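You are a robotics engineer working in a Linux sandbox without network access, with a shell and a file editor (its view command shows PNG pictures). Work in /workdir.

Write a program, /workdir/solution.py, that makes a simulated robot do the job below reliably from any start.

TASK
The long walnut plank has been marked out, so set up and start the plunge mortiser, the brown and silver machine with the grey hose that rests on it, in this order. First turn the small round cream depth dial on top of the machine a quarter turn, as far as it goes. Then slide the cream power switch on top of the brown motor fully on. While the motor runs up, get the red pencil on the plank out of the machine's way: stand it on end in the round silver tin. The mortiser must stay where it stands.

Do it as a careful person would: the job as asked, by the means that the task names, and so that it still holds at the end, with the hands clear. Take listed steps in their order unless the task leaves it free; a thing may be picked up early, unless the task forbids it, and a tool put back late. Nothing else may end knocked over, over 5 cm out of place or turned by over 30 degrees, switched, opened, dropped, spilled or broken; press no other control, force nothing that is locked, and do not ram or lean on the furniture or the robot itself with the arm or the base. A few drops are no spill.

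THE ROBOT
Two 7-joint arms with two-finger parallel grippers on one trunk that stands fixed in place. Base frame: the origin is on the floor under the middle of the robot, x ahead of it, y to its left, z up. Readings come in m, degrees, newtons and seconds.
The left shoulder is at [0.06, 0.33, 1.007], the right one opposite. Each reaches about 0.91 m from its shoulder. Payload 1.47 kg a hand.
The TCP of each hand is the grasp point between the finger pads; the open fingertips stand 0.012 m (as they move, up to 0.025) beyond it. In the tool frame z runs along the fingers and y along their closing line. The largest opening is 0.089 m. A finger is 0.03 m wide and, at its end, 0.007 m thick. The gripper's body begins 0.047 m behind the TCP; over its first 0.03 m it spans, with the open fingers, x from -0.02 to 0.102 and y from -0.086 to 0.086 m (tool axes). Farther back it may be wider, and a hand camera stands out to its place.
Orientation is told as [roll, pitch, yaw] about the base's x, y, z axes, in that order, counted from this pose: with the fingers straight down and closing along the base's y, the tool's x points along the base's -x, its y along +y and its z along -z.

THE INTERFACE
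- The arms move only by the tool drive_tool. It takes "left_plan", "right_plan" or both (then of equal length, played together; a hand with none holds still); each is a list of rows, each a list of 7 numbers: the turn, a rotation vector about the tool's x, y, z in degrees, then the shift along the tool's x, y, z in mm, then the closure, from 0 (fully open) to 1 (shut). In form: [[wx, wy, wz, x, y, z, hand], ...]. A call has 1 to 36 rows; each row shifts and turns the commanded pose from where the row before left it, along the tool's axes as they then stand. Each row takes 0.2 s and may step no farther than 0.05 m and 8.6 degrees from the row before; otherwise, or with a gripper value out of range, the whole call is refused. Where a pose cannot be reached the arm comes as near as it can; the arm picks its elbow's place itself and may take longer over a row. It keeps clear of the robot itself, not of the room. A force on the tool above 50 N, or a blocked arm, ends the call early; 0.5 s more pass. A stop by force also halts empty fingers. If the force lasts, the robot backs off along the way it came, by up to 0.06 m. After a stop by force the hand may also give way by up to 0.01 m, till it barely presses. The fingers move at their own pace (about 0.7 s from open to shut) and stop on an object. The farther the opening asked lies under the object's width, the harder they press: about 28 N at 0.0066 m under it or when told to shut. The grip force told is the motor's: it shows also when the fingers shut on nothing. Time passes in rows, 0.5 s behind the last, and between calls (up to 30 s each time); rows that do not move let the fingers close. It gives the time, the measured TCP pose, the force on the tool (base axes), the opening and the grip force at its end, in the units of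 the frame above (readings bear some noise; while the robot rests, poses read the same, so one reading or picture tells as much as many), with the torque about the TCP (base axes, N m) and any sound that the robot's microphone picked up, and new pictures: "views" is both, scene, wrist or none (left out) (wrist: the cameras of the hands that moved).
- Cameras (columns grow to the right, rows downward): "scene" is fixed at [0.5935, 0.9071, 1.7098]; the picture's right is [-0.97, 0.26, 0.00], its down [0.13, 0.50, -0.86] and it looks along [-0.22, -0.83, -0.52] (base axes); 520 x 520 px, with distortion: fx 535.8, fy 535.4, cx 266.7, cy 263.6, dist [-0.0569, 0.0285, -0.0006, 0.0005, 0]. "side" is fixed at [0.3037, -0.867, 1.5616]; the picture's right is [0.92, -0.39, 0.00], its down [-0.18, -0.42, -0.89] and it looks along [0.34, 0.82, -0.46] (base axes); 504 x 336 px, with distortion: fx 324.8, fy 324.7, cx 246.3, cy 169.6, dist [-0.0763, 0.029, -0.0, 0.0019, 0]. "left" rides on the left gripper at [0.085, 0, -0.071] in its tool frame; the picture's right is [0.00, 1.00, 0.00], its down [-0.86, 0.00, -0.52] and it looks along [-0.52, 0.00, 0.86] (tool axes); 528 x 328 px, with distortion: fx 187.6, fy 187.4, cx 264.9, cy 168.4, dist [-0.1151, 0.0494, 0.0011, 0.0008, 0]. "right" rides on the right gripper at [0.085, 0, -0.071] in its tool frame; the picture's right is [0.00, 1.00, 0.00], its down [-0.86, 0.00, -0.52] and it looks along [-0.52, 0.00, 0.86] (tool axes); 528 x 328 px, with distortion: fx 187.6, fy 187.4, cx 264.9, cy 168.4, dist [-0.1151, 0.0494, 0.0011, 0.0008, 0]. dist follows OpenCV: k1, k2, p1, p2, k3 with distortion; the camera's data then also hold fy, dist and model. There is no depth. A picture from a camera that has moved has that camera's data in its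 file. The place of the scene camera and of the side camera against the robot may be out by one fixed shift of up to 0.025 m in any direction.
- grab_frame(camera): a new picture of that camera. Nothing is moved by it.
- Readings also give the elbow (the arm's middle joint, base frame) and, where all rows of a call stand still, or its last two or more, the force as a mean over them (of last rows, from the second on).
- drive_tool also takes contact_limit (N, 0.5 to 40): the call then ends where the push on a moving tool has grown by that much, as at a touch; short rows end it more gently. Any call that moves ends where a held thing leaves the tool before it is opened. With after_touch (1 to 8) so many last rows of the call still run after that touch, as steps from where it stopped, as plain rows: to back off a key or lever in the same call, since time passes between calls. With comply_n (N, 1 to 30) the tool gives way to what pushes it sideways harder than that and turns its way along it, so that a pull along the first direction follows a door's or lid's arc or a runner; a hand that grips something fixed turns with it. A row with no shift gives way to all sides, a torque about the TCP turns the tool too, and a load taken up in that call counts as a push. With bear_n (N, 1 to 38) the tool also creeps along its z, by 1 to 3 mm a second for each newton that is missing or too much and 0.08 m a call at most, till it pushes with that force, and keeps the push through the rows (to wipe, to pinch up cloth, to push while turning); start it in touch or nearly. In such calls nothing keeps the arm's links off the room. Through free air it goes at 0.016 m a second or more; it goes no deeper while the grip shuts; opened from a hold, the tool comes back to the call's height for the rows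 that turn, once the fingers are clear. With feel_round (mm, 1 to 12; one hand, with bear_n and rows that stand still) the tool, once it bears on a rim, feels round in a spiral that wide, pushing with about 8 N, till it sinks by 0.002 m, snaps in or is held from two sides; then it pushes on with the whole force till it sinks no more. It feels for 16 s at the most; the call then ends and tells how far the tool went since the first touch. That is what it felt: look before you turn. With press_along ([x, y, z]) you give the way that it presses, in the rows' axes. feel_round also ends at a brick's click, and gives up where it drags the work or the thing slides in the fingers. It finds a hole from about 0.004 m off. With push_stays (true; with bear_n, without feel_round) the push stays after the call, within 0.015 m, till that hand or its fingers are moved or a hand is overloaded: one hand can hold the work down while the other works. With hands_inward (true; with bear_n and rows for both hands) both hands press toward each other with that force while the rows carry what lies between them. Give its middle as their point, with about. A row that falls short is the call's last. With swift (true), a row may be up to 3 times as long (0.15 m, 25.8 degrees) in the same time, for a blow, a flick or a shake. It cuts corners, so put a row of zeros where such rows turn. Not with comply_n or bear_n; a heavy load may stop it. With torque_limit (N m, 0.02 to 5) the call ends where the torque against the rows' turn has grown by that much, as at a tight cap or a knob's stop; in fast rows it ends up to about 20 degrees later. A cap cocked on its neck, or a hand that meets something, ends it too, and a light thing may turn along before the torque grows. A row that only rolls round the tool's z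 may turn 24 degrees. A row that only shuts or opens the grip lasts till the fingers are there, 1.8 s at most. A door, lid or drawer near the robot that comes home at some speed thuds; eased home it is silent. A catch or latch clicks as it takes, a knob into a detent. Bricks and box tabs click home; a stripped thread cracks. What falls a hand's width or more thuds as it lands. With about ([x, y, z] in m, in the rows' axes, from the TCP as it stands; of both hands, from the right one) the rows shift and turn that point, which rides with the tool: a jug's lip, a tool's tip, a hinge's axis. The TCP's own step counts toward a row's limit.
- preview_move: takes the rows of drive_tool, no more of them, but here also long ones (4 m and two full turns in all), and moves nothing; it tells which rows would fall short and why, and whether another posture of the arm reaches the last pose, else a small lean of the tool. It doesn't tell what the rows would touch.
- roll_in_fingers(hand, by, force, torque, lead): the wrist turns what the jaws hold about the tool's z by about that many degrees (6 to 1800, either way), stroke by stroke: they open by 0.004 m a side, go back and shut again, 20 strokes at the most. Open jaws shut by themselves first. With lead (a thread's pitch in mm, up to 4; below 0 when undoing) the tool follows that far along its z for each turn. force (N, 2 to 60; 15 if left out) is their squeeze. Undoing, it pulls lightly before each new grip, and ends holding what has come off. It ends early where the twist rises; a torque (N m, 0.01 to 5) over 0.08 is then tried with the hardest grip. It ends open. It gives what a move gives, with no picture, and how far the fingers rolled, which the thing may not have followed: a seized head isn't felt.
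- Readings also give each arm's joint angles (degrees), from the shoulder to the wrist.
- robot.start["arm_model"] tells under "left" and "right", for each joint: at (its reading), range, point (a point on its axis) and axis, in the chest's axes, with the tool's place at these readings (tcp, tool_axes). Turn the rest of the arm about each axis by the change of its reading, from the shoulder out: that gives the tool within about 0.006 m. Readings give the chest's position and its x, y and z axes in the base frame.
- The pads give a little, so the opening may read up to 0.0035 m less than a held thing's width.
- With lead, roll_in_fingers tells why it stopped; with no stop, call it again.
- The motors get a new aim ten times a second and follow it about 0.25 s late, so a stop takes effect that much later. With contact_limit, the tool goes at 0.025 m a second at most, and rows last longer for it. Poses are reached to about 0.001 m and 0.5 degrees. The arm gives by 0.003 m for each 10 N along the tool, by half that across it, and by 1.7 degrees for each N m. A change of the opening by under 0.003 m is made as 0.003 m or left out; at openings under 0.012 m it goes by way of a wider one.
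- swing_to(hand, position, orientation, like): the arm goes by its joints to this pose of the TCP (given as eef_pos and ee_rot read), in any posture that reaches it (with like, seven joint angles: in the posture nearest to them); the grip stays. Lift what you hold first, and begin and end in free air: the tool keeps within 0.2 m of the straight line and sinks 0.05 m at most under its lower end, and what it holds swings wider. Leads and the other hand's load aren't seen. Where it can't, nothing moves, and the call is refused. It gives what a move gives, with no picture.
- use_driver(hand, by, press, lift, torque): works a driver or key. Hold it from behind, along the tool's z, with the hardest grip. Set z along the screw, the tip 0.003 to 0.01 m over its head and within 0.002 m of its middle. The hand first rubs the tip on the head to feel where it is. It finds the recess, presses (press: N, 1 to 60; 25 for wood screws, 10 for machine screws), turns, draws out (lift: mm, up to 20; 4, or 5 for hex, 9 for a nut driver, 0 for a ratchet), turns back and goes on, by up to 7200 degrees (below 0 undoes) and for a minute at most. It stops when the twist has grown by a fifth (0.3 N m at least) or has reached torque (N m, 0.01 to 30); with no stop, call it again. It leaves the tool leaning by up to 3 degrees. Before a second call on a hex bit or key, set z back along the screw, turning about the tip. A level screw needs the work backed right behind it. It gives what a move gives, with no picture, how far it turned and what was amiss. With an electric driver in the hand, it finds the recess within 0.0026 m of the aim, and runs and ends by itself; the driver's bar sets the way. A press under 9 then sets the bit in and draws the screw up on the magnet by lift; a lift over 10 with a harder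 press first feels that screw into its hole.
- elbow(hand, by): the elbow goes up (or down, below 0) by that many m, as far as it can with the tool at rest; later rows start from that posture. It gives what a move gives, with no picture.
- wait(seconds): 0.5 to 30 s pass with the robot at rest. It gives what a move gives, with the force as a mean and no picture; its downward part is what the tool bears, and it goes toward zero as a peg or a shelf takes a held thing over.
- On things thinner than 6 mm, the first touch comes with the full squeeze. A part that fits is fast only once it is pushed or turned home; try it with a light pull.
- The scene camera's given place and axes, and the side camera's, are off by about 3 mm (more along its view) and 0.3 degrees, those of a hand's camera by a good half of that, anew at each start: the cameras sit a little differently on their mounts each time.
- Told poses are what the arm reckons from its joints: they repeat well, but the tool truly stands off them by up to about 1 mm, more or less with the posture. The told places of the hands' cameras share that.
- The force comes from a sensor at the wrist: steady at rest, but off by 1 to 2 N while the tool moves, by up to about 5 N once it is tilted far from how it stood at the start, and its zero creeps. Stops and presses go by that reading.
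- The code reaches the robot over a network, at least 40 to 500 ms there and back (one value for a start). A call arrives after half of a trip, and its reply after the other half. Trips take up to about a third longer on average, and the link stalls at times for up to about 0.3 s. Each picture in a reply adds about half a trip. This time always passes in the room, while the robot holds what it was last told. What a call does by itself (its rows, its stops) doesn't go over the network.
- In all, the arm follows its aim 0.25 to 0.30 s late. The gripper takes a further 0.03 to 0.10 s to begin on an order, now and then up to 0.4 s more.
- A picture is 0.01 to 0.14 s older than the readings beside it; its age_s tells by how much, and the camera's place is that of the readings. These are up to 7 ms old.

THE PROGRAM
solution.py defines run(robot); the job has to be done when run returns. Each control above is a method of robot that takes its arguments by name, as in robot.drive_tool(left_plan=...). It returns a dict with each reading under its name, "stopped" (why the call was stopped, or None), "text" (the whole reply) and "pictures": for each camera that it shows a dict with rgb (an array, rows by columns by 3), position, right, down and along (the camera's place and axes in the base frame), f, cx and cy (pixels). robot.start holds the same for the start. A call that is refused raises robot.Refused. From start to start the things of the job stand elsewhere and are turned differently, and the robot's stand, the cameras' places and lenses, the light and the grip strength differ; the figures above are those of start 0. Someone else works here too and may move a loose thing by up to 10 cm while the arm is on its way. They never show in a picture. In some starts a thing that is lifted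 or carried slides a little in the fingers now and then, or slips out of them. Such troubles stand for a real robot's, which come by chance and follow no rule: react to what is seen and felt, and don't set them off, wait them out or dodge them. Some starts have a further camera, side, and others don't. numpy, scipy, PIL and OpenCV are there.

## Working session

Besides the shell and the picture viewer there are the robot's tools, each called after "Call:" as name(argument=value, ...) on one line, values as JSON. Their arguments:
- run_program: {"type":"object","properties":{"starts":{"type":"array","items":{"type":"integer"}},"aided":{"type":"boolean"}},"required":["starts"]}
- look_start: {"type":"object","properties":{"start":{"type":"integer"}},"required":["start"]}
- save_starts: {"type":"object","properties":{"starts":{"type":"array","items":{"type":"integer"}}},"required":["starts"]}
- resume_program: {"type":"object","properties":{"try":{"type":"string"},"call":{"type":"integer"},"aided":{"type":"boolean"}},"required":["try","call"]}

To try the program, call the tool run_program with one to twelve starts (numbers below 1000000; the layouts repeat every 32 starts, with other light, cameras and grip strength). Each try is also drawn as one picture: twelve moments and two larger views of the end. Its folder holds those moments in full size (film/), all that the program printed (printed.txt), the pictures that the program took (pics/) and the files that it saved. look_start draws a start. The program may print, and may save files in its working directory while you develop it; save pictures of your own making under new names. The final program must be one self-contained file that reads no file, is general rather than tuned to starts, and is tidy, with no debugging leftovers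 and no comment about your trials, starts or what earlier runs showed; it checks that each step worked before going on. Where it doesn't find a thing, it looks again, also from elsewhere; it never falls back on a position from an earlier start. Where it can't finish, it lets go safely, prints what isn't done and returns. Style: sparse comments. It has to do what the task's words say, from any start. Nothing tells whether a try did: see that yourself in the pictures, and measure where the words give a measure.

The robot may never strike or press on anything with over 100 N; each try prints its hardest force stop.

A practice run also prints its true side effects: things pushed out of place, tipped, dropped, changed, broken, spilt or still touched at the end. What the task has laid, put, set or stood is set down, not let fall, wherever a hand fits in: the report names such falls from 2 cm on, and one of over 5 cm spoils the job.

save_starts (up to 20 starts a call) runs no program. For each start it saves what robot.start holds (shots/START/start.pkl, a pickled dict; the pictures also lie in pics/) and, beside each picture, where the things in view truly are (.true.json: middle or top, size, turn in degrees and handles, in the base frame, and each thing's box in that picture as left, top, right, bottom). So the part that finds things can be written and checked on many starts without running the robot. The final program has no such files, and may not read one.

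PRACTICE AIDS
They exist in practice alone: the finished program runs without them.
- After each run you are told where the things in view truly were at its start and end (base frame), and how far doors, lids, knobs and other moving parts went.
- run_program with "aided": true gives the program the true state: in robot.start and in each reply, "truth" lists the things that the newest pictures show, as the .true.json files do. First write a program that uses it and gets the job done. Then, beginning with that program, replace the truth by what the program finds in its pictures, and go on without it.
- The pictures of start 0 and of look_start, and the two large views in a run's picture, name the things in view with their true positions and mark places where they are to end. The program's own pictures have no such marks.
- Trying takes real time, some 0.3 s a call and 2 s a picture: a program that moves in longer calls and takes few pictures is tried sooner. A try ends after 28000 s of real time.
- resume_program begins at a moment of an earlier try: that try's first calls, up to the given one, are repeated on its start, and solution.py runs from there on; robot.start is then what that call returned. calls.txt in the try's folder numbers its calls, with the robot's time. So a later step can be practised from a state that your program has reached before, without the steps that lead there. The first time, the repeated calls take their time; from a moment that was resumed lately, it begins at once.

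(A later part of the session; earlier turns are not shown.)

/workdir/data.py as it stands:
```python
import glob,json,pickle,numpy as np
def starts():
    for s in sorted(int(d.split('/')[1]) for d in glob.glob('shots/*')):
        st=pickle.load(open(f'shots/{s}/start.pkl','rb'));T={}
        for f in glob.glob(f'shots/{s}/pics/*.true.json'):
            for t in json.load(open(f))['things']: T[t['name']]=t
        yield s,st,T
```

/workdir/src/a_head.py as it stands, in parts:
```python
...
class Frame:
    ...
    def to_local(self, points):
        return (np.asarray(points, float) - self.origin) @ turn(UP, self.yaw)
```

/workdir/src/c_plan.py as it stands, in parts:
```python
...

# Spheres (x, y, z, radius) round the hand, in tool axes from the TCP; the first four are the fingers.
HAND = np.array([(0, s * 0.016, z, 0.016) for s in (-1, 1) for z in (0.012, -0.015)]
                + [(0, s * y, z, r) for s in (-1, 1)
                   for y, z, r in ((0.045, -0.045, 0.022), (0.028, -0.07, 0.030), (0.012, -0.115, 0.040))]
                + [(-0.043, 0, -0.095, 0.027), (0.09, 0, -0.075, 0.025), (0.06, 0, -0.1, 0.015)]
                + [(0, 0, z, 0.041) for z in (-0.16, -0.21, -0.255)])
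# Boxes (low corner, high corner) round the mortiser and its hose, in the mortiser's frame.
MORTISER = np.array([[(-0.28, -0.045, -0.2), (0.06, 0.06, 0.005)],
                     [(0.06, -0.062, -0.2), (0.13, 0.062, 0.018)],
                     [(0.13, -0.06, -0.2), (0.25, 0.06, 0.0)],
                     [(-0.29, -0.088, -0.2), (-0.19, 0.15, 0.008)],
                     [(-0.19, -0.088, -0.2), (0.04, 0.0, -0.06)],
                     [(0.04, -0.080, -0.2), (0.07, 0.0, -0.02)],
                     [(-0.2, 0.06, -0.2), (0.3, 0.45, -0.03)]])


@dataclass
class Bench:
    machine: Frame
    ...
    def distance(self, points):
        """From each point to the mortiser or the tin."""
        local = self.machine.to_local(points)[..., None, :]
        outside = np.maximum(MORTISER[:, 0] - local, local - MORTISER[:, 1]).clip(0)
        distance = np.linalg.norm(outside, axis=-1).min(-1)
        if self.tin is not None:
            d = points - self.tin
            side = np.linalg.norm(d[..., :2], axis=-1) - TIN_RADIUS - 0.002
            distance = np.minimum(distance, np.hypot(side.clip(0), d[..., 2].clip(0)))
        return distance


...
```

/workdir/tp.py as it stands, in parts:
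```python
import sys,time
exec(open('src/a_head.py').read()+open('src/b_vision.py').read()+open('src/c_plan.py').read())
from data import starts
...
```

View /workdir/v/a.png

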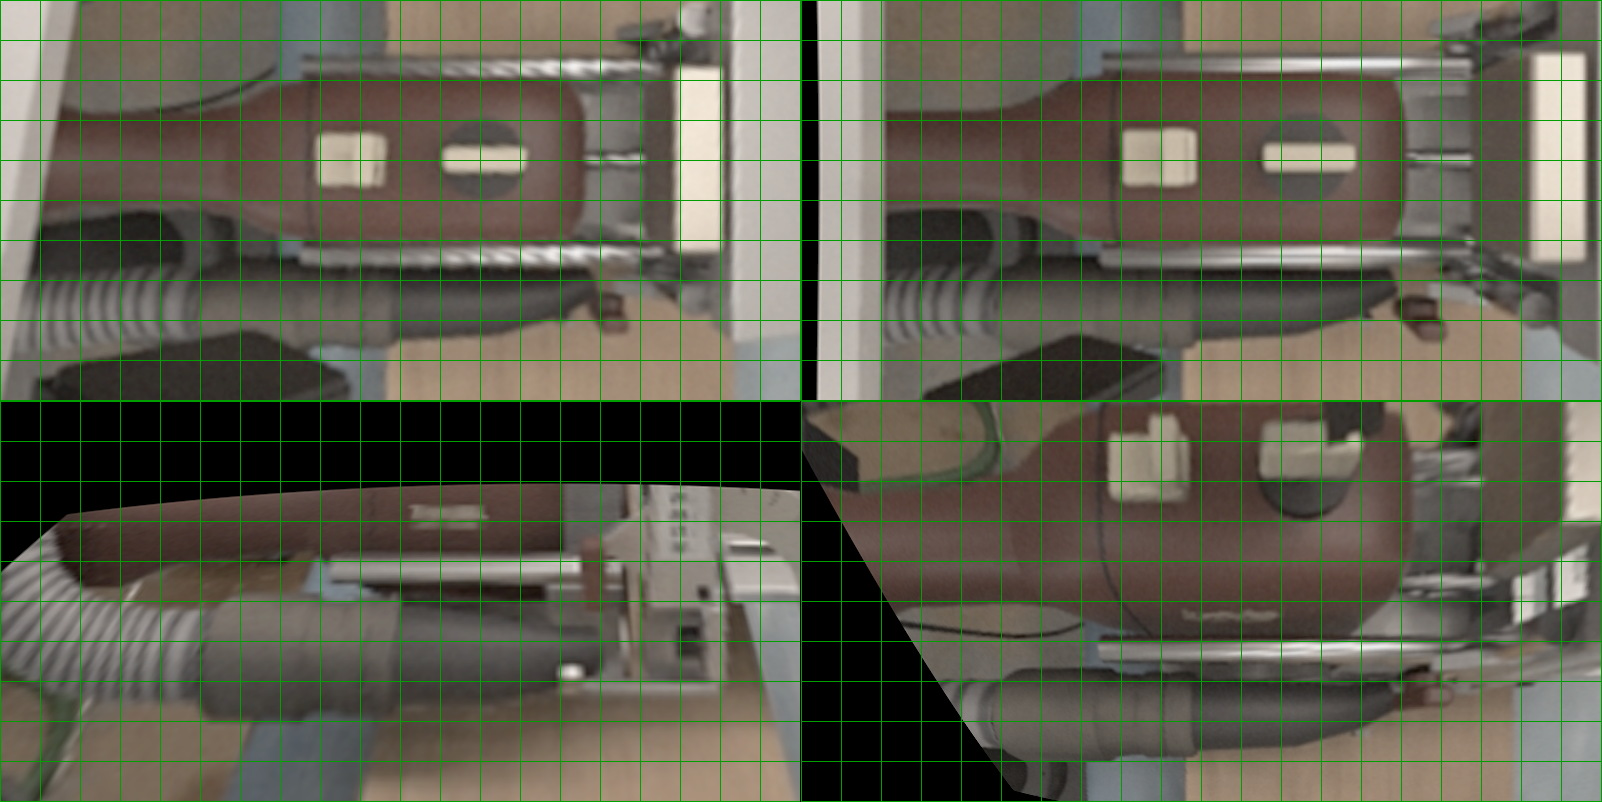

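```bash
cd /workdir; python - <<'E'
s=open('src/c_plan.py').read()
a=s.index('# Spheres (x, y, z');b=s.index('@dataclass\nclass Bench')
s=s[:a]+'''# Spheres (x, y, z, radius) round the hand, in tool axes from the TCP; the first four are the fingers.
HAND = np.array([(0, s * 0.014, z, 0.017) for s in (-1, 1) for z in (0.012, -0.015)]
                + [(0, s * y, z, r) for s in (-1, 1) for y, z, r in (
                    (0.028, -0.035, 0.017), (0.048, -0.046, 0.017), (0.028, -0.07, 0.030), (0.012, -0.115, 0.040))]
                + [(-0.043, 0, -0.095, 0.027), (0.09, 0, -0.075, 0.025), (0.06, 0, -0.1, 0.015)]
                + [(0, 0, z, 0.041) for z in (-0.16, -0.21, -0.255)])
# Rounded blocks (x from, x to, y from, y to, top, radius) round the mortiser, in its frame.
MORTISER = np.array([(-0.28, 0.06, -0.02, 0.02, -0.030, 0.030),       # motor
                     (0.07, 0.12, -0.052, 0.052, 0.005, 0.012),       # bridge
                     (0.13, 0.24, -0.04, 0.04, -0.020, 0.020),        # fence and knob
                     (0.055, 0.055, -0.066, -0.066, -0.042, 0.009),   # fence lock
                     (-0.05, 0.04, -0.068, -0.068, -0.094, 0.019),    # dust nozzle
                     (-0.22, -0.05, -0.072, -0.072, -0.091, 0.023),   # hose cuff
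                     (-0.27, -0.22, -0.06, 0.15, -0.015, 0.022),      # hose loop
                     (-0.20, 0.30, 0.15, 0.45, -0.050, 0.020)])       # hose run


'''+s[b:]
s=s.replace('''        local = self.machine.to_local(points)[..., None, :]
        outside = np.maximum(MORTISER[:, 0] - local, local - MORTISER[:, 1]).clip(0)
        distance = np.linalg.norm(outside, axis=-1).min(-1)
''','''        x, y, z = np.moveaxis(self.machine.to_local(points)[..., None], -2, 0)
        x0, x1, y0, y1, top, radius = MORTISER.T
        outside = (x - x.clip(x0, x1)) ** 2 + (y - y.clip(y0, y1)) ** 2 + (z - top).clip(0) ** 2
        distance = (np.sqrt(outside) - radius).min(-1)
''')
open('src/c_plan.py','w').write(s)
E
python tp.py | awk '$1==23||$1==30||$1==28||$1==12||$1==4||$1==18||$1==17||/^\[/'
```

```text
4 [ 0.09 -0.21] [ 0.1 -0.6] 11.6 r [0.052, 29.0, -8.0, -24.0, 180.0] ins 0.0 az -3 tilt 61 | up: 11.6 r [0.052, 29.0, -8.0, -24.0, 180.0] ins 0.0 az -3 tilt 61 0.1
12 [ 0.02 -0.38] [ 0.1  -0.28] 3.5 r [0.052, 22.0, 0.0, 0.0, 0.0] ins 1.2 az 44 tilt 68 | up: 4.4 r [0.04, 0.0, 0.0, 0.0, 180.0] ins 2.4 az 4 tilt 78 0.1
17 [ 0.08 -0.23] [ 0.06 -0.65] 5.0 l [0.052, 22.0, -4.0, -12.0, 180.0] ins 0.9 az 1 tilt 68 | up: 5.0 l [0.052, 22.0, -4.0, -12.0, 180.0] ins 0.9 az 1 tilt 68 0.2
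18 [ 0.07 -0.18] [ 0.03 -0.55] 2.7 r [0.052, 22.0, 0.0, -12.0, 180.0] ins 0.0 az 3 tilt 68 | up: 2.7 r [0.052, 22.0, 0.0, -12.0, 180.0] ins 0.0 az 3 tilt 68 0.1
23 [ 0.02 -0.15] [ 0.06 -0.29] 5.3 r [0.04, 8.0, 4.0, 0.0, 180.0] ins 1.0 az -4 tilt 76 | up: 5.3 r [0.04, 8.0, 4.0, 0.0, 180.0] ins 1.0 az -4 tilt 76 0.1
28 [ 0.01 -0.14] [ 0.01 -0.4 ] 4.3 l [0.052, 15.0, 4.0, 0.0, 180.0] ins 0.4 az 3 tilt 75 | up: 4.3 l [0.052, 15.0, 4.0, 0.0, 180.0] ins 0.4 az 3 tilt 75 0.1
30 [ 0.05 -0.16] [ 0.05 -0.25] 4.6 r [0.052, 15.0, 4.0, 12.0, 180.0] ins 0.3 az -1 tilt 69 | up: 4.6 r [0.052, 15.0, 4.0, 12.0, 180.0] ins 0.3 az -1 tilt 69 0.1
[120, 2, 3, 1]
```

```bash
cd /workdir; ls; ls src; cat src/a_head.py; cat src/b_vision.py
```

```text
base.py
cam.py
data.py
dump.py
e1.py
e2.py
e3.py
e4.py
kin.py
mont.py
pics
runs
shots
solution.py
src
start0
t1.py
t2.py
t3.py
t4.py
t5.py
t6.py
tp.py
tv.py
tv.txt
v
a_head.py
b_vision.py
c_plan.py
"""Turn the mortiser's depth dial, slide its switch on, and stand the pencil in the tin."""
import itertools
from dataclasses import dataclass, replace

import cv2
import numpy as np
from scipy.optimize import least_squares
from scipy.spatial.transform import Rotation

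UP = np.array([0.0, 0.0, 1.0])

# The hand, in tool axes (m).
TOOL_DOWN = np.diag([-1.0, 1.0, -1.0])
FULL_OPENING = 0.0888
TIP = 0.0247
FINGER_HALF_WIDTH = 0.015
FINGER_THICKNESS = 0.007
CAMERA_AT = np.array([0.085, 0.0, -0.071])
CAMERA_LOOKS = np.array([-0.517, 0.0, 0.856])
CAMERA_SLANT = 31.0
FLANGE_LENGTH = 0.247
WRIST_OFFSET = 0.076
ARM_STRETCH = 0.638

# The things (m). The mortiser's frame: origin on top of the dial's bar, x the way the switch slides.
SEARCH_HEIGHT = 1.075
DIAL_ABOVE_PLANK = 0.127
BAR_HEIGHT = 0.011
SWITCH_BEHIND_DIAL = 0.046
SWITCH_TRAVEL = 0.014
RIDGE_AHEAD = 0.004
PLATE_BELOW_BAR = 0.010
PENCIL_LENGTH = 0.172
PENCIL_RADIUS = 0.004
PENCIL_RED = 0.142
TIN_RADIUS = 0.029
TIN_HEIGHT = 0.090
TIN_FLOOR = 0.004


class Failed(Exception):
    pass


# ---------------------------------------------------------------- geometry

def unit(v):
    return np.asarray(v, float) / np.linalg.norm(v)


def heading(degrees):
    a = np.radians(degrees)
    return np.stack([np.cos(a), np.sin(a), np.zeros_like(a)], -1)


def bearing(v):
    return np.degrees(np.arctan2(v[1], v[0]))


def wrap(degrees, period=360.0):
    return (degrees + period / 2) % period - period / 2


def turn(axis, degrees):
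    x, y, z = axis
    k = np.array([[0, -z, y], [z, 0, -x], [-y, x, 0]])
    a = np.radians(degrees)
    return np.eye(3) + np.sin(a) * k + (1 - np.cos(a)) * k @ k


def rotation_between(a, b):
    """Rotation vector (degrees, in a's axes) from orientation a to b."""
    return Rotation.from_matrix(a.T @ b).as_rotvec(degrees=True)


def tool_axes(yaw, tilt=0.0, toward=None):
    """Fingers down with the camera's side at `yaw`, then tilted to point toward the bearing `toward`."""
    toward = yaw if toward is None else toward
    return turn(heading(toward - 90), tilt) @ turn(UP, yaw + 180) @ TOOL_DOWN


def finger_drop(axes, opening):
    """How far the lowest finger corner lies under the point midway between the fingertips."""
    return abs(axes[2, 0]) * FINGER_HALF_WIDTH + abs(axes[2, 1]) * (opening / 2 + FINGER_THICKNESS)


@dataclass
class Frame:
    origin: np.ndarray
    yaw: float

    def to_base(self, points):
        return np.asarray(points, float) @ turn(UP, self.yaw).T + self.origin

    def to_local(self, points):
        return (np.asarray(points, float) - self.origin) @ turn(UP, self.yaw)


# ---------------------------------------------------------------- pictures

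def grid(xs, ys, z=0.0):
    x, y = np.meshgrid(xs, ys)
    return np.stack([x, y, np.full_like(x, z)], -1)


class View:
    """A picture with its camera. `hidden` marks the pixels that show the camera's own hand."""

    def __init__(self, picture, shift=(0.0, 0.0, 0.0)):
        self.rgb = np.asarray(picture["rgb"], np.float32)[..., :3]
        self.position = np.asarray(picture["position"], float) + shift
        self.axes = np.array([picture["right"], picture["down"], picture["along"]], float)
        self.focal = np.array([picture["f"], picture.get("fy", picture["f"])])
        self.centre = np.array([picture["cx"], picture["cy"]])
        self.dist = np.asarray(picture.get("dist", np.zeros(5)), float)
        self.hidden = np.zeros(self.rgb.shape[:2], np.uint8)

    def project(self, points):
        d = (np.asarray(points, float) - self.position) @ self.axes.T
        depth = np.maximum(d[..., 2], 1e-3)
        x, y = np.clip(d[..., 0] / depth, -3, 3), np.clip(d[..., 1] / depth, -3, 3)
        k1, k2, p1, p2, k3 = self.dist
        r = x * x + y * y
        gain = 1 + r * (k1 + r * (k2 + r * k3))
        bent = np.stack([x * gain + 2 * p1 * x * y + p2 * (r + 2 * x * x),
                         y * gain + p1 * (r + 2 * y * y) + 2 * p2 * x * y], -1)
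        return np.where(d[..., 2:] > 1e-3, bent * self.focal + self.centre, -1e3)

    def sample(self, points):
        """Colours at a 2-D array of base points, and whether each is in sight."""
        pixels = self.project(points).astype(np.float32)
        colours = cv2.remap(self.rgb, pixels, None, cv2.INTER_LINEAR, borderMode=cv2.BORDER_REPLICATE)
        return colours, cv2.remap(self.hidden, pixels, None, cv2.INTER_NEAREST, borderValue=1) == 0

    def hide_hand(self, tcp, axes, opening):
        half = opening / 2
        tip = 0.014 if opening > 0.08 else TIP + 0.002
        parts = [[(x, y, -0.043) for x in (-0.03, 0.024) for y in (-0.06, 0.06)]]
        for side in (-1, 1):
            for levels in (((tip, 0.010), (-0.02, 0.020)), ((-0.02, 0.020), (-0.045, 0.055))):
                parts.append([(x, side * (half + y), z) for x in (-0.018, 0.018)
                              for z, thick in levels for y in (-0.002, thick)])
        for part in parts:
            corners = self.project(tcp + np.array(part) @ axes.T)
            cv2.fillConvexPoly(self.hidden, cv2.convexHull(corners.round().astype(np.int32)), 1)

    def on_level(self, point, z):
        """Where the line of sight through `point` meets the level z."""
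        ray = point - self.position
        return self.position + ray * (z - self.position[2]) / ray[2]


def lightness(colours):
    return np.log(colours.mean(-1) + 15)


def redness(colours):
    return (colours[..., 0] - colours[..., 1]) / (colours[..., 0] + colours[..., 1] + 20)


def peaks(score, spacing, floor, count):
    tops = (score >= cv2.dilate(score, np.ones((spacing, spacing), np.uint8))) & (score > floor)
    return sorted(zip(*np.nonzero(tops)), key=lambda rc: -score[rc])[:count]


def correlation(values, model):
    values, model = values - values.mean(-1, keepdims=True), model - model.mean()
    return values @ model / (np.linalg.norm(values, axis=-1) * np.linalg.norm(model) + 1e-6)


def mortiser_model():
    """Points on the mortiser's top with the lightness and redness to expect there."""
    motor = grid(np.arange(-0.070, 0.025, 0.003), np.arange(-0.021, 0.022, 0.003), -0.013).reshape(-1, 3)
    x, y = motor[:, 0], motor[:, 1]
    bar = (abs(x) < 0.013) & (abs(y) < 0.004)
    plate = (abs(x + SWITCH_BEHIND_DIAL) < 0.011) & (abs(y) < 0.008)
    disc = (np.hypot(x, y) < 0.015) & ~bar
    motor[bar, 2], motor[plate, 2] = -0.002, -0.008
    neck = grid(np.arange(-0.19, -0.09, 0.005), [-0.008, 0.0, 0.008], -0.04).reshape(-1, 3)
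    bridge = grid(np.arange(0.088, 0.11, 0.007), np.arange(-0.04, 0.041, 0.01), 0.008).reshape(-1, 3)
    light = np.r_[np.where(bar | plate, 1.0, np.where(disc, -0.1, 0.0)), np.zeros(len(neck)), np.ones(len(bridge))]
    red = np.r_[np.where(bar | plate | disc, 0.0, 1.0), np.ones(len(neck)), np.zeros(len(bridge))]
    return np.vstack([motor, neck, bridge]), light, red


def find_mortiser(view):
    """Rough frame of the mortiser from any picture, or None."""
    model, light, red = mortiser_model()

    def best_fit(places, yaws):
        frames = [Frame(p, yaw) for p in places for yaw in yaws]
        colours, seen = view.sample(np.array([f.to_base(model) for f in frames]))
        score = (correlation(lightness(colours), light) + correlation(redness(colours), red)) / 2 * seen.mean(-1)
        return score.max(), frames[score.argmax()]

    points = grid(np.arange(0.2, 1.1, 0.002), np.arange(-0.9, 0.9, 0.002), SEARCH_HEIGHT)
    colours, seen = view.sample(points)
    level = lightness(colours)
    spots = (cv2.GaussianBlur(level, None, 2) - cv2.GaussianBlur(level, None, 7)) * seen
    fits = [best_fit([points[rc]], np.arange(0, 360, 7.5)) for rc in peaks(spots, 9, 0.1, 120)]
    nudges = grid(np.arange(-0.008, 0.009, 0.002), np.arange(-0.008, 0.009, 0.002)).reshape(-1, 3)
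    fits = [best_fit(f.origin + nudges, f.yaw + np.arange(-8, 9, 2))
            for _, f in sorted(fits, key=lambda fit: -fit[0])[:4]]
    score, frame = max(fits, key=lambda fit: fit[0], default=(0, None))
    DEBUG.append(sorted([round(float(f[0]), 2) for f in fits])[::-1])
    return frame if score > 0.55 else None


@dataclass
class Controls:
    dial: np.ndarray
    bar_yaw: float
    switch: np.ndarray


def find_controls(view, machine):
    """The cream bar and the cream slider in a picture from close above, or None."""
    step = 0.0005
    points = machine.to_base(grid(np.arange(-0.11, 0.07, step), np.arange(-0.06, 0.06, step)))
    colours, seen = view.sample(points)
    level = cv2.GaussianBlur(colours[..., 1], None, 1)
    rise = cv2.morphologyEx(level, cv2.MORPH_TOPHAT, np.ones((61, 61), np.uint8))
    found = []
    for share in (0.45, 0.33, 0.22, 0.6):
        count, labels = cv2.connectedComponents((rise > share * np.percentile(rise, 99)).astype(np.uint8))
        bars, plates = [], []
        for label in range(1, count):
            blob = labels == label
            if not 500 < blob.sum() < 3200 or not seen[blob].all():
                continue
            spread, directions = np.linalg.eigh(np.cov(points[blob][:, :2].T))
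            width, length = np.sqrt(12 * spread)
            middle = points[blob].mean(0)
            if 0.022 < length < 0.036 and 0.006 < width < 0.0135:
                bars.append((middle, bearing(directions[:, 1])))
            elif 0.018 < length < 0.033 and 0.014 < width < 0.024:
                plates.append(middle)
        found += [Controls(dial, yaw, plate) for (dial, yaw), plate in itertools.product(bars, plates)
                  if 0.024 < np.linalg.norm(dial - plate) < 0.056]
        if found:
            return min(found, key=lambda c: np.linalg.norm(c.dial - machine.origin))
    return None


def bench_grid(machine, step, height, near=None, radius=0.0):
    """Points at a height above the plank: all round the mortiser, or within `radius` of `near`."""
    if near is None:
        xs, ys = np.arange(-0.14, 0.30, step), np.arange(-0.90, 0.50, step)
    else:
        x, y, _ = machine.to_local(near)
        xs, ys = np.arange(x - radius, x + radius, step), np.arange(y - radius, y + radius, step)
    return machine.to_base(grid(xs, ys, height - DIAL_ABOVE_PLANK))


@dataclass
class Pencil:
    middle: np.ndarray
    along: np.ndarray
    whole: bool = True


def red_line(view, starts, ends, count=48):
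    """How much redder than its two flanks each segment is along its length; NaN where out of sight."""
    points = starts[:, None] + np.linspace(0, 1, count)[:, None] * (ends - starts)[:, None]
    sight = points - view.position
    across = np.cross(sight, (ends - starts)[:, None])
    reach = 0.007 + 1.5 * np.linalg.norm(sight, axis=-1, keepdims=True) / view.focal[0]
    across *= reach / (np.linalg.norm(across, axis=-1, keepdims=True) + 1e-9)
    colours, seen = view.sample(points)
    flanks = np.maximum(redness(view.sample(points + across)[0]), redness(view.sample(points - across)[0]))
    return np.where(seen, redness(colours) - flanks, np.nan)


def find_pencil(view, machine, near=None, radius=0.22):
    """The pencil lying on the plank, or None."""
    step = 0.002
    points = bench_grid(machine, step, PENCIL_RADIUS, near, radius)
    colours, seen = view.sample(points)
    red = cv2.GaussianBlur(redness(colours), None, 0.6)
    ridge = cv2.morphologyEx(red, cv2.MORPH_TOPHAT, cv2.getStructuringElement(cv2.MORPH_ELLIPSE, (11, 11)))
    ridge = np.clip(ridge - 0.03, 0, 0.15) * seen
    half = int(PENCIL_RED / step / 2)
    responses = []
    for angle in range(0, 180, 4):
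        kernel = np.zeros((2 * half + 1,) * 2, np.float32)
        dx, dy = (heading(angle)[:2] * half).round().astype(int)
        cv2.line(kernel, (half - dx, half - dy), (half + dx, half + dy), 1.0)
        responses.append(cv2.filter2D(ridge, -1, kernel / kernel.sum(), borderType=cv2.BORDER_CONSTANT))
    responses = np.array(responses)
    fits = [fit_pencil(view, points[r, c], machine.yaw + 4 * responses[:, r, c].argmax())
            for r, c in peaks(responses.max(0), 21, 0.03, 8)]
    DEBUG.append(sorted([round(float(f[0]), 2) for f in fits])[::-1][:3])
    score, pencil = max(fits, key=lambda fit: fit[0], default=(0, None))
    return pencil if score > 0.07 else None


def fit_pencil(view, middle, yaw):
    offsets = np.arange(-0.005, 0.0051, 0.0005)
    for _ in range(2):
        along, across = heading(yaw), heading(yaw + 90)
        a, b = (m.ravel()[:, None] for m in np.meshgrid(offsets, offsets))
        starts, ends = middle - 0.06 * along + a * across, middle + 0.06 * along + b * across
        fit = np.nan_to_num(red_line(view, starts, ends)).clip(0).mean(1)
        weight = np.clip(fit - 0.75 * fit.max(), 1e-9, None)
        start, end = (np.average(p, 0, weight) for p in (starts, ends))
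        middle, yaw = (start + end) / 2, bearing(end - start)
    along = heading(yaw)
    stations = np.arange(-150, 151) * 0.001
    profile = red_line(view, (middle - 0.15 * along)[None], (middle + 0.15 * along)[None], len(stations))[0]
    profile = np.nan_to_num(profile)
    strength = np.percentile(profile[80:221], 60)
    red = profile > max(0.4 * strength, 0.03)
    window = np.convolve(red, np.ones(int(PENCIL_RED * 1000)), "same")
    centre = stations[window >= window.max() - 1].mean()
    beyond = red[abs(stations - centre) > PENCIL_LENGTH / 2 + 0.005].mean()
    cover = window.max() / (PENCIL_RED * 1000)
    return strength * cover * (1 - beyond) ** 2, Pencil(middle + centre * along, along, cover > 0.88)


def rim_score(view, centres):
    """How well a ring brighter than a grey inside shows all round each centre."""
    spokes = heading(np.arange(0, 360, 10.0))
    rings = [view.sample(centres[:, None] + r * spokes) for r in TIN_RADIUS + np.array([-0.012, -0.005, 0, 0.003])]
    (core, _), (inside, seen_in), (rim, _), (outside, seen_out) = rings
    edge = np.maximum(lightness(rim), lightness(outside)) - lightness(inside)
    seen = seen_in & seen_out
    edge = np.sort(np.where(seen, edge.clip(-0.1, 0.5), 0), 1)
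    colourful = np.median(abs(redness(core)), 1)
    return (edge[:, 4:20].mean(1) + edge.mean(1)) / 2 * np.clip(1.6 - colourful / 0.1, 0, 1)


def find_tin(view, machine, near=None, radius=0.15):
    """The middle of the tin's rim, or None."""
    points = bench_grid(machine, 0.004, TIN_HEIGHT, near, radius)
    score = np.array([rim_score(view, row) for row in points], np.float32)
    nudges = grid(np.arange(-0.004, 0.0041, 0.001), np.arange(-0.004, 0.0041, 0.001)).reshape(-1, 3)
    fits = []
    for rc in peaks(score, 7, 0.05, 6):
        fine = rim_score(view, points[rc] + nudges)
        fits.append((fine.max(), np.average(points[rc] + nudges, 0, np.clip(fine - 0.9 * fine.max(), 1e-9, None))))
    DEBUG.append(sorted([round(float(f[0]), 2) for f in fits])[::-1][:3])
    score, rim = max(fits, key=lambda fit: fit[0], default=(0, None))
    return rim if score > 0.15 else None


DEBUG = []
```

```bash
cd /workdir; cat src/c_plan.py; cat tp.py; cat tv.py; cat base.py; cat kin.py; cat data.py
```

```text
# ---------------------------------------------------------------- planning

# Spheres (x, y, z, radius) round the hand, in tool axes from the TCP; the first four are the fingers.
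HAND = np.array([(0, s * 0.014, z, 0.017) for s in (-1, 1) for z in (0.012, -0.015)]
                + [(0, s * y, z, r) for s in (-1, 1) for y, z, r in (
                    (0.028, -0.035, 0.017), (0.048, -0.046, 0.017), (0.028, -0.07, 0.030), (0.012, -0.115, 0.040))]
                + [(-0.043, 0, -0.095, 0.027), (0.09, 0, -0.075, 0.025), (0.06, 0, -0.1, 0.015)]
                + [(0, 0, z, 0.041) for z in (-0.16, -0.21, -0.255)])
# Rounded blocks (x from, x to, y from, y to, top, radius) round the mortiser, in its frame.
MORTISER = np.array([(-0.28, 0.06, -0.02, 0.02, -0.030, 0.030),       # motor
                     (0.07, 0.12, -0.052, 0.052, 0.005, 0.012),       # bridge
                     (0.13, 0.24, -0.04, 0.04, -0.020, 0.020),        # fence and knob
                     (0.055, 0.055, -0.066, -0.066, -0.042, 0.009),   # fence lock
                     (-0.05, 0.04, -0.068, -0.068, -0.094, 0.019),    # dust nozzle
                     (-0.22, -0.05, -0.072, -0.072, -0.091, 0.023),   # hose cuff
                     (-0.27, -0.22, -0.06, 0.15, -0.015, 0.022),      # hose loop
                     (-0.20, 0.30, 0.15, 0.45, -0.050, 0.020)])       # hose run


@dataclass
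class Bench:
    machine: Frame
    tin: np.ndarray = None

    @property
    def plank(self):
        return self.machine.origin[2] - DIAL_ABOVE_PLANK

    def distance(self, points):
        """From each point to the mortiser or the tin."""
        x, y, z = np.moveaxis(self.machine.to_local(points)[..., None], -2, 0)
        x0, x1, y0, y1, top, radius = MORTISER.T
        outside = (x - x.clip(x0, x1)) ** 2 + (y - y.clip(y0, y1)) ** 2 + (z - top).clip(0) ** 2
        distance = (np.sqrt(outside) - radius).min(-1)
        if self.tin is not None:
            d = points - self.tin
            side = np.linalg.norm(d[..., :2], axis=-1) - TIN_RADIUS - 0.002
            distance = np.minimum(distance, np.hypot(side.clip(0), d[..., 2].clip(0)))
        return distance


def wrist_point(shoulder, tips, axes):
    z = axes[..., 2]
    flange = tips - (TIP + FLANGE_LENGTH) * z
    out = flange - shoulder
    across = out - (out * z).sum(-1, keepdims=True) * z
    return flange - WRIST_OFFSET * across / (np.linalg.norm(across, axis=-1, keepdims=True) + 1e-9)


def stretch(shoulder, tips, axes):
    return np.linalg.norm(wrist_point(shoulder, tips, axes) - shoulder, axis=-1)


def hand_clearance(bench, tips, axes):
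    """Least room round the hand; the fingers are free to touch the plank."""
    centres = tips[..., None, :] + np.einsum("...ij,kj->...ki", axes, HAND[:, :3] - (0, 0, TIP))
    above = centres[..., 4:, 2] - HAND[4:, 3] - bench.plank
    return np.minimum((bench.distance(centres) - HAND[:, 3]).min(-1), above.min(-1))


def twist(axes):
    """The bearing of the camera's side once the tool's tilt is taken out."""
    x, z = axes[..., 0], axes[..., 2]
    level = x[..., :2] + z[..., :2] * (x[..., 2] / (1 - z[..., 2]))[..., None]
    return np.degrees(np.arctan2(level[..., 1], level[..., 0]))


def pose_cost(bench, shoulder, tips, axes, room=0.008):
    """Large where a pose is cramped, near a limit of the arm, or out of the question (inf)."""
    out = tips - shoulder
    roll = abs(wrap(twist(axes) - np.degrees(np.arctan2(out[..., 1], out[..., 0]))))
    reach = stretch(shoulder, tips, axes)
    wrist = wrist_point(shoulder, tips, axes)
    inner = np.linalg.norm((wrist - shoulder)[..., :2], axis=-1)
    clear = hand_clearance(bench, tips, axes)
    cost = (((reach - 0.615) / 0.02).clip(0) ** 2 + ((0.35 - inner) / 0.08).clip(0) ** 2
            + ((0.03 - clear) / 0.012).clip(0) ** 2 + ((roll - 120) / 30).clip(0) ** 2)
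    return np.where((reach < ARM_STRETCH) & (inner > 0.22) & (clear > room) & (roll < 160), cost, np.inf)


def turns(axes, degrees):
    return Rotation.from_rotvec(axes * np.asarray(degrees, float)[..., None], degrees=True).as_matrix()


@dataclass
class Hold:
    """The pencil in the hand, in tool axes from between the fingertips: its free end and the way to it."""
    end: np.ndarray
    along: np.ndarray

    def points(self, tips, axes):
        local = self.end - np.linspace(0, PENCIL_LENGTH, 9)[:, None] * self.along
        return tips[..., None, :] + np.einsum("...ij,kj->...ki", axes, local)


@dataclass
class Grasp:
    cost: float
    tip: np.ndarray
    axes: np.ndarray
    hold: Hold
    kind: tuple


def grasps(bench, shoulder, pencil):
    """Ways to take the pencil near one end, cheapest first; the fingers lean toward the free end."""
    options = np.array(list(itertools.product(
        (1, -1), (0.052, 0.040), (0, 8, 15, 22, 29, 35, 42), (0, 4, -4, 8, -8), (0, 12, -12, 24, -24), (0, 180))), float)
    way, offset, tilt, side, swivel, camera = options.T
    free = heading(bearing(pencil.along) + 90 * (1 - way) + swivel)
    yaw = np.degrees(np.arctan2(free[:, 1], free[:, 0]))
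    axes = turns(free, side) @ turns(heading(yaw - 90), tilt) @ turns(UP, yaw + camera + 180) @ TOOL_DOWN
    place = pencil.middle - (way * offset)[:, None] * pencil.along
    tips = place + np.outer(abs(axes[:, 2, 0]) * FINGER_HALF_WIDTH - PENCIL_RADIUS, UP)
    cost = np.maximum(pose_cost(bench, shoulder, tips, axes), pose_cost(bench, shoulder, tips + 0.02 * UP, axes))
    cost += (side / 4) ** 2 + (swivel / 10) ** 2 + ((tilt - 12) / 20) ** 2 + (offset < 0.05)
    # Closing at an angle swings the pencil round; there has to be plank and room for that.
    swept = place[:, None] + np.linspace(-0.04, 0.14, 10)[:, None] * free[:, None]
    ends_x = bench.machine.to_local(swept[:, 5])[:, 0]
    cost[(swivel != 0) & ((bench.distance(swept).min(1) < 0.012) | (abs(ends_x - 0.045) > 0.09))] = np.inf
    for i in np.argsort(cost)[:np.isfinite(cost).sum()]:
        end = place[i] + (PENCIL_LENGTH / 2 + offset[i]) * free[i]
        hold = Hold(axes[i].T @ (end - tips[i]), axes[i].T @ free[i])
        yield Grasp(cost[i], tips[i], axes[i], hold, (offset[i], tilt[i], side[i], swivel[i], camera[i]))


def insertions(bench, shoulder, hold):
    """(cost, tip, axes, direction of the pencil) with the pencil's end on the tin's floor, cheapest first."""
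    toward, lean = np.array(list(itertools.product(np.arange(-180, 180, 10.0), (0.0, 6.0, 12.0)))).T
    level = unit(UP - hold.along * hold.along[2])
    in_tool = np.array([hold.along, level, np.cross(hold.along, level)])
    back = turns(heading(toward - 90), -lean)
    down, ahead = back @ -UP, np.einsum("nij,nj->ni", back, heading(toward))
    axes = np.stack([down, ahead, np.cross(down, ahead)], -1) @ in_tool
    foot = bench.tin - (TIN_HEIGHT - TIN_FLOOR) * UP + (down - down * UP) * 0.04
    tips = foot - axes @ hold.end
    cost = np.maximum(pose_cost(bench, shoulder, tips, axes), pose_cost(bench, shoulder, tips - 0.11 * down, axes))
    tilt = np.degrees(np.arccos(-axes[:, 2, 2]))
    cost += (wrap(toward - bearing(bench.tin - shoulder)) / 45) ** 2 + (lean / 12) ** 2 + ((tilt - 70) / 8).clip(0) ** 2
    cost[tilt > 84] = np.inf
    return [(cost[i], tips[i], axes[i], down[i]) for i in np.argsort(cost)[:np.isfinite(cost).sum()]]


import sys,time
exec(open('src/a_head.py').read()+open('src/b_vision.py').read()+open('src/c_plan.py').read())
from data import starts
S={'left':np.array([.06,.33,1.007]),'right':np.array([.06,-.33,1.007])}
def plan(b,p,cams=(0,180)):
    best=None
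    for h in S:
        cache={}
        for g in grasps(b,S[h],p):
            if best and g.cost>best[0]: break
            if g.kind[4] not in cams: continue
            key=(g.kind[0],g.kind[1],g.kind[4])
            if key not in cache: cache[key]=insertions(b,S[h],g.hold)[:1]
            if cache[key]:
                c=g.cost+cache[key][0][0]+(2 if g.kind[4]==0 else 0)
                if best is None or c<best[0]: best=(c,h,g,cache[key][0])
    return best
def show(r):
    if r is None: return 'NONE'
    c,h,g,i=r;return f'{c:.1f} {h[0]} {np.array(g.kind).round(3).tolist()} ins {i[0]:.1f} az {wrap(bearing(i[2][:,2])-bearing(i[1]-S[h])):.0f} tilt {np.degrees(np.arccos(-i[2][2,2])):.0f}'
rng=np.random.default_rng(0);n=[0,0,0,0]
for s,st,T in starts():
    if s>31: break
    m=Frame(np.r_[T['depth stop dial']['centre'][:2],1.076],bearing(T['mortiser power switch']['axis']))
    b=Bench(m,np.r_[T['brush pot']['top'][:2],1.039]);p=Pencil(np.array(T['pencil']['centre']),heading(T['pencil']['yaw']))
    t0=time.time();print(s,m.to_local(p.middle)[:2].round(2),m.to_local(b.tin)[:2].round(2),show(plan(b,p)),'| up:',show(plan(b,p,(180,))),round(time.time()-t0,1))
    for k in range(6):
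        q=Pencil(p.middle+heading(rng.uniform(0,360))*rng.uniform(.03,.1),heading(rng.uniform(0,360)))
        if abs(m.to_local(q.middle)[0]-.045)>.07 or b.distance(q.middle+np.linspace(-.086,.086,9)[:,None]*q.along).min()<.01: continue
        n[0]+=1;r=plan(b,q);n[1]+=r is None;n[2]+=plan(b,q,(180,)) is None
        if r is None: n[3]+=not any(any(True for _ in grasps(b,S[h],q)) for h in S)
print(n)
import sys,time
exec(open('src/a_head.py').read()+open('src/b_vision.py').read())
from data import starts
for s,st,T in starts():
    if len(sys.argv)>1 and s not in map(int,sys.argv[1:]): continue
    for cam in ('scene','side'):
        v=View(st['pictures'][cam]);DEBUG.clear();t0=time.time()
        m=find_mortiser(v);d=np.array(T['depth stop dial']['centre']);yaw=bearing(T['mortiser power switch']['axis'])
        o=f'{s} {cam[:2]} M {DEBUG[0][:3]} '
        if m is None: o+='NONE'
        else:
            e=(m.origin-d)[:2];o+=f'{np.linalg.norm(e)*1000:.0f} {wrap(m.yaw-yaw):.0f}'
            p=find_pencil(v,m);o+=f' P {DEBUG[1]} '+('NONE' if p is None else f"{np.linalg.norm((p.middle-T['pencil']['centre'])[:2]-e)*1000:.0f} {wrap(bearing(p.along)-T['pencil']['yaw'],180):.0f} {int(p.whole)}")
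            t=find_tin(v,m);o+=f' T {DEBUG[2]} '+('NONE' if t is None else f"{np.linalg.norm((t-T['brush pot']['top'])[:2]-e)*1000:.0f}")
        print(o,f'{time.time()-t0:.1f}s')
class Arm:
    def __init__(s,robot,hand):
        s.robot,s.hand=robot,hand;s.kin=Kin(robot.start,hand);s.take(robot.start);s.grip=0.;s.cp,s.cR=s.p,s.R
    def take(s,r):
        s.r=r;h=s.hand
        s.p=np.array(r[h+'_eef_pos']);s.R=Rot.from_euler('xyz',r[h+'_ee_rot'],degrees=True).as_matrix()@R0
        s.q=np.radians(r[h+'_joint angles']);s.F=np.array(r[h+'_wrist_force']);s.w=r[h+'_width']
        return r
    def rows(s,way,step=.045,turn=8.):
        p,R=s.cp,s.cR;out=[]
        for p1,R1,g in way:
            v=logr(R.T@R1);n=max(1,int(np.ceil(max(np.linalg.norm(p1-p)/step,np.degrees(np.linalg.norm(v))/turn))))
            d=(p1-p)/n
            for i in range(n):
                out.append([*np.degrees(v/n),*(1000*R.T@d),g]);R=R@rotv(v/n)
            p=p1
        return [[float(x) for x in r] for r in out]
    def go(s,p=None,R=None,g=None,step=.045,turn=8.,**kw):
        if g is not None: s.grip=g
        p=s.cp if p is None else np.array(p,float);R=s.cR if R is None else R
        rows=s.rows([(p,R,s.grip)],step,turn)
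        for i in range(0,len(rows),36):
            r=s.take(s.robot.drive_tool(**{s.hand+'_plan':rows[i:i+36]},**kw))
        s.cp,s.cR=(s.p,s.R) if r['stopped'] else (p,R)
        print('go',s.hand,np.round(p,4),'err',np.round(1000*(s.p-p),1),round(np.degrees(np.linalg.norm(logr(s.R.T@R))),1),'q',np.round(np.degrees(s.q)),'F',s.F,'T',r[s.hand+'_ft_torque'],'w',s.w,r['stopped'],'t',r['time_s'])
        return r
    def swing(s,p,R,like=None):
        kw={} if like is None else dict(like=[float(x) for x in np.degrees(like)])
        r=s.take(s.robot.swing_to(hand=s.hand,position=[float(x) for x in p],orientation=[float(x) for x in Rot.from_matrix(R@R0).as_euler('xyz',degrees=True)],**kw))
        s.cp,s.cR=np.array(p),R
        print('swing',s.hand,np.round(p,4),'err',np.round(1000*(s.p-p),1),round(np.degrees(np.linalg.norm(logr(s.R.T@R))),1),'q',np.round(np.degrees(s.q)),r['stopped'],'t',r['time_s'])
        return r
def ori(yaw,tilt=0,az=0):
    "tool x at azimuth yaw, then leaned so that z points toward azimuth az by tilt"
    a=np.radians(az)
    return rotv(np.radians(tilt)*np.array([np.sin(a),-np.cos(a),0]))@rotv([0,0,np.radians(yaw+180)])@R0
CAM=np.array([.085,0,-.071]);LOOK=unit([-.517,0,.856])
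def viewpose(t,R,d):
    return np.array(t)-R@(CAM+d*LOOK)
def truth(r): return {t['name']:t for t in r['truth']} if isinstance(r['truth'],list) else r['truth']

TIP=.0247
def lowest(R,w):
    "height of the lowest finger corner relative to the tip centre"
    return -abs(R[2,0])*.015-abs(R[2,1])*(w/2+.007)
def tcp(tip,R): return np.array(tip)-TIP*R[:,2]
import numpy as np
from scipy.spatial.transform import Rotation as Rot
R0=np.diag([-1.,1,-1])
def unit(v):
    v=np.asarray(v,float); return v/np.linalg.norm(v)
def rotv(v):
    v=np.asarray(v,float);a=np.linalg.norm(v)
    if a<1e-12: return np.eye(3)
    x,y,z=v/a;K=np.array([[0,-z,y],[z,0,-x],[-y,x,0]])
    return np.eye(3)+np.sin(a)*K+(1-np.cos(a))*K@K
def logr(R): return Rot.from_matrix(R).as_rotvec()
class Kin:
    def __init__(s,start,hand):
        m=start['arm_model'][hand];C=np.array(start['chest axes']).T;c=np.array(start['chest position'])
        s.q0=np.radians(m['at']);s.lim=np.radians(m['range'])
        s.pt=np.array(m['point'])@C.T+c;s.ax=np.array([unit(a) for a in m['axis']])@C.T
        s.p=C@m['tcp']+c;s.R=Rot.from_matrix(C@np.array(m['tool_axes']).T).as_matrix()
    def fk(s,q):
        R=np.eye(3);t=np.zeros(3);P=[];A=[]
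        for i in range(7):
            P.append(R@s.pt[i]+t);A.append(R@s.ax[i])
            Q=rotv(s.ax[i]*(q[i]-s.q0[i]));t=t+R@(s.pt[i]-Q@s.pt[i]);R=R@Q
        return R@s.p+t,R@s.R,np.array(P),np.array(A)
    def ik(s,p,R,q,n=60):
        q=np.array(q,float)
        for i in range(n):
            pp,RR,P,A=s.fk(q);e=np.r_[p-pp,0.25*logr(R@RR.T)]
            if np.linalg.norm(e)<2e-4: break
            J=np.vstack([np.cross(A,pp-P).T,0.25*A.T])
            d=J.T@np.linalg.solve(J@J.T+2e-4*np.eye(6),e);d*=min(1,0.3/np.abs(d).max())
            q=np.clip(q+d,s.lim[:,0]+.03,s.lim[:,1]-.03)
        return q,np.linalg.norm(e)
import glob,json,pickle,numpy as np
def starts():
    for s in sorted(int(d.split('/')[1]) for d in glob.glob('shots/*')):
        st=pickle.load(open(f'shots/{s}/start.pkl','rb'));T={}
        for f in glob.glob(f'shots/{s}/pics/*.true.json'):
            for t in json.load(open(f))['things']: T[t['name']]=t
        yield s,st,T
```

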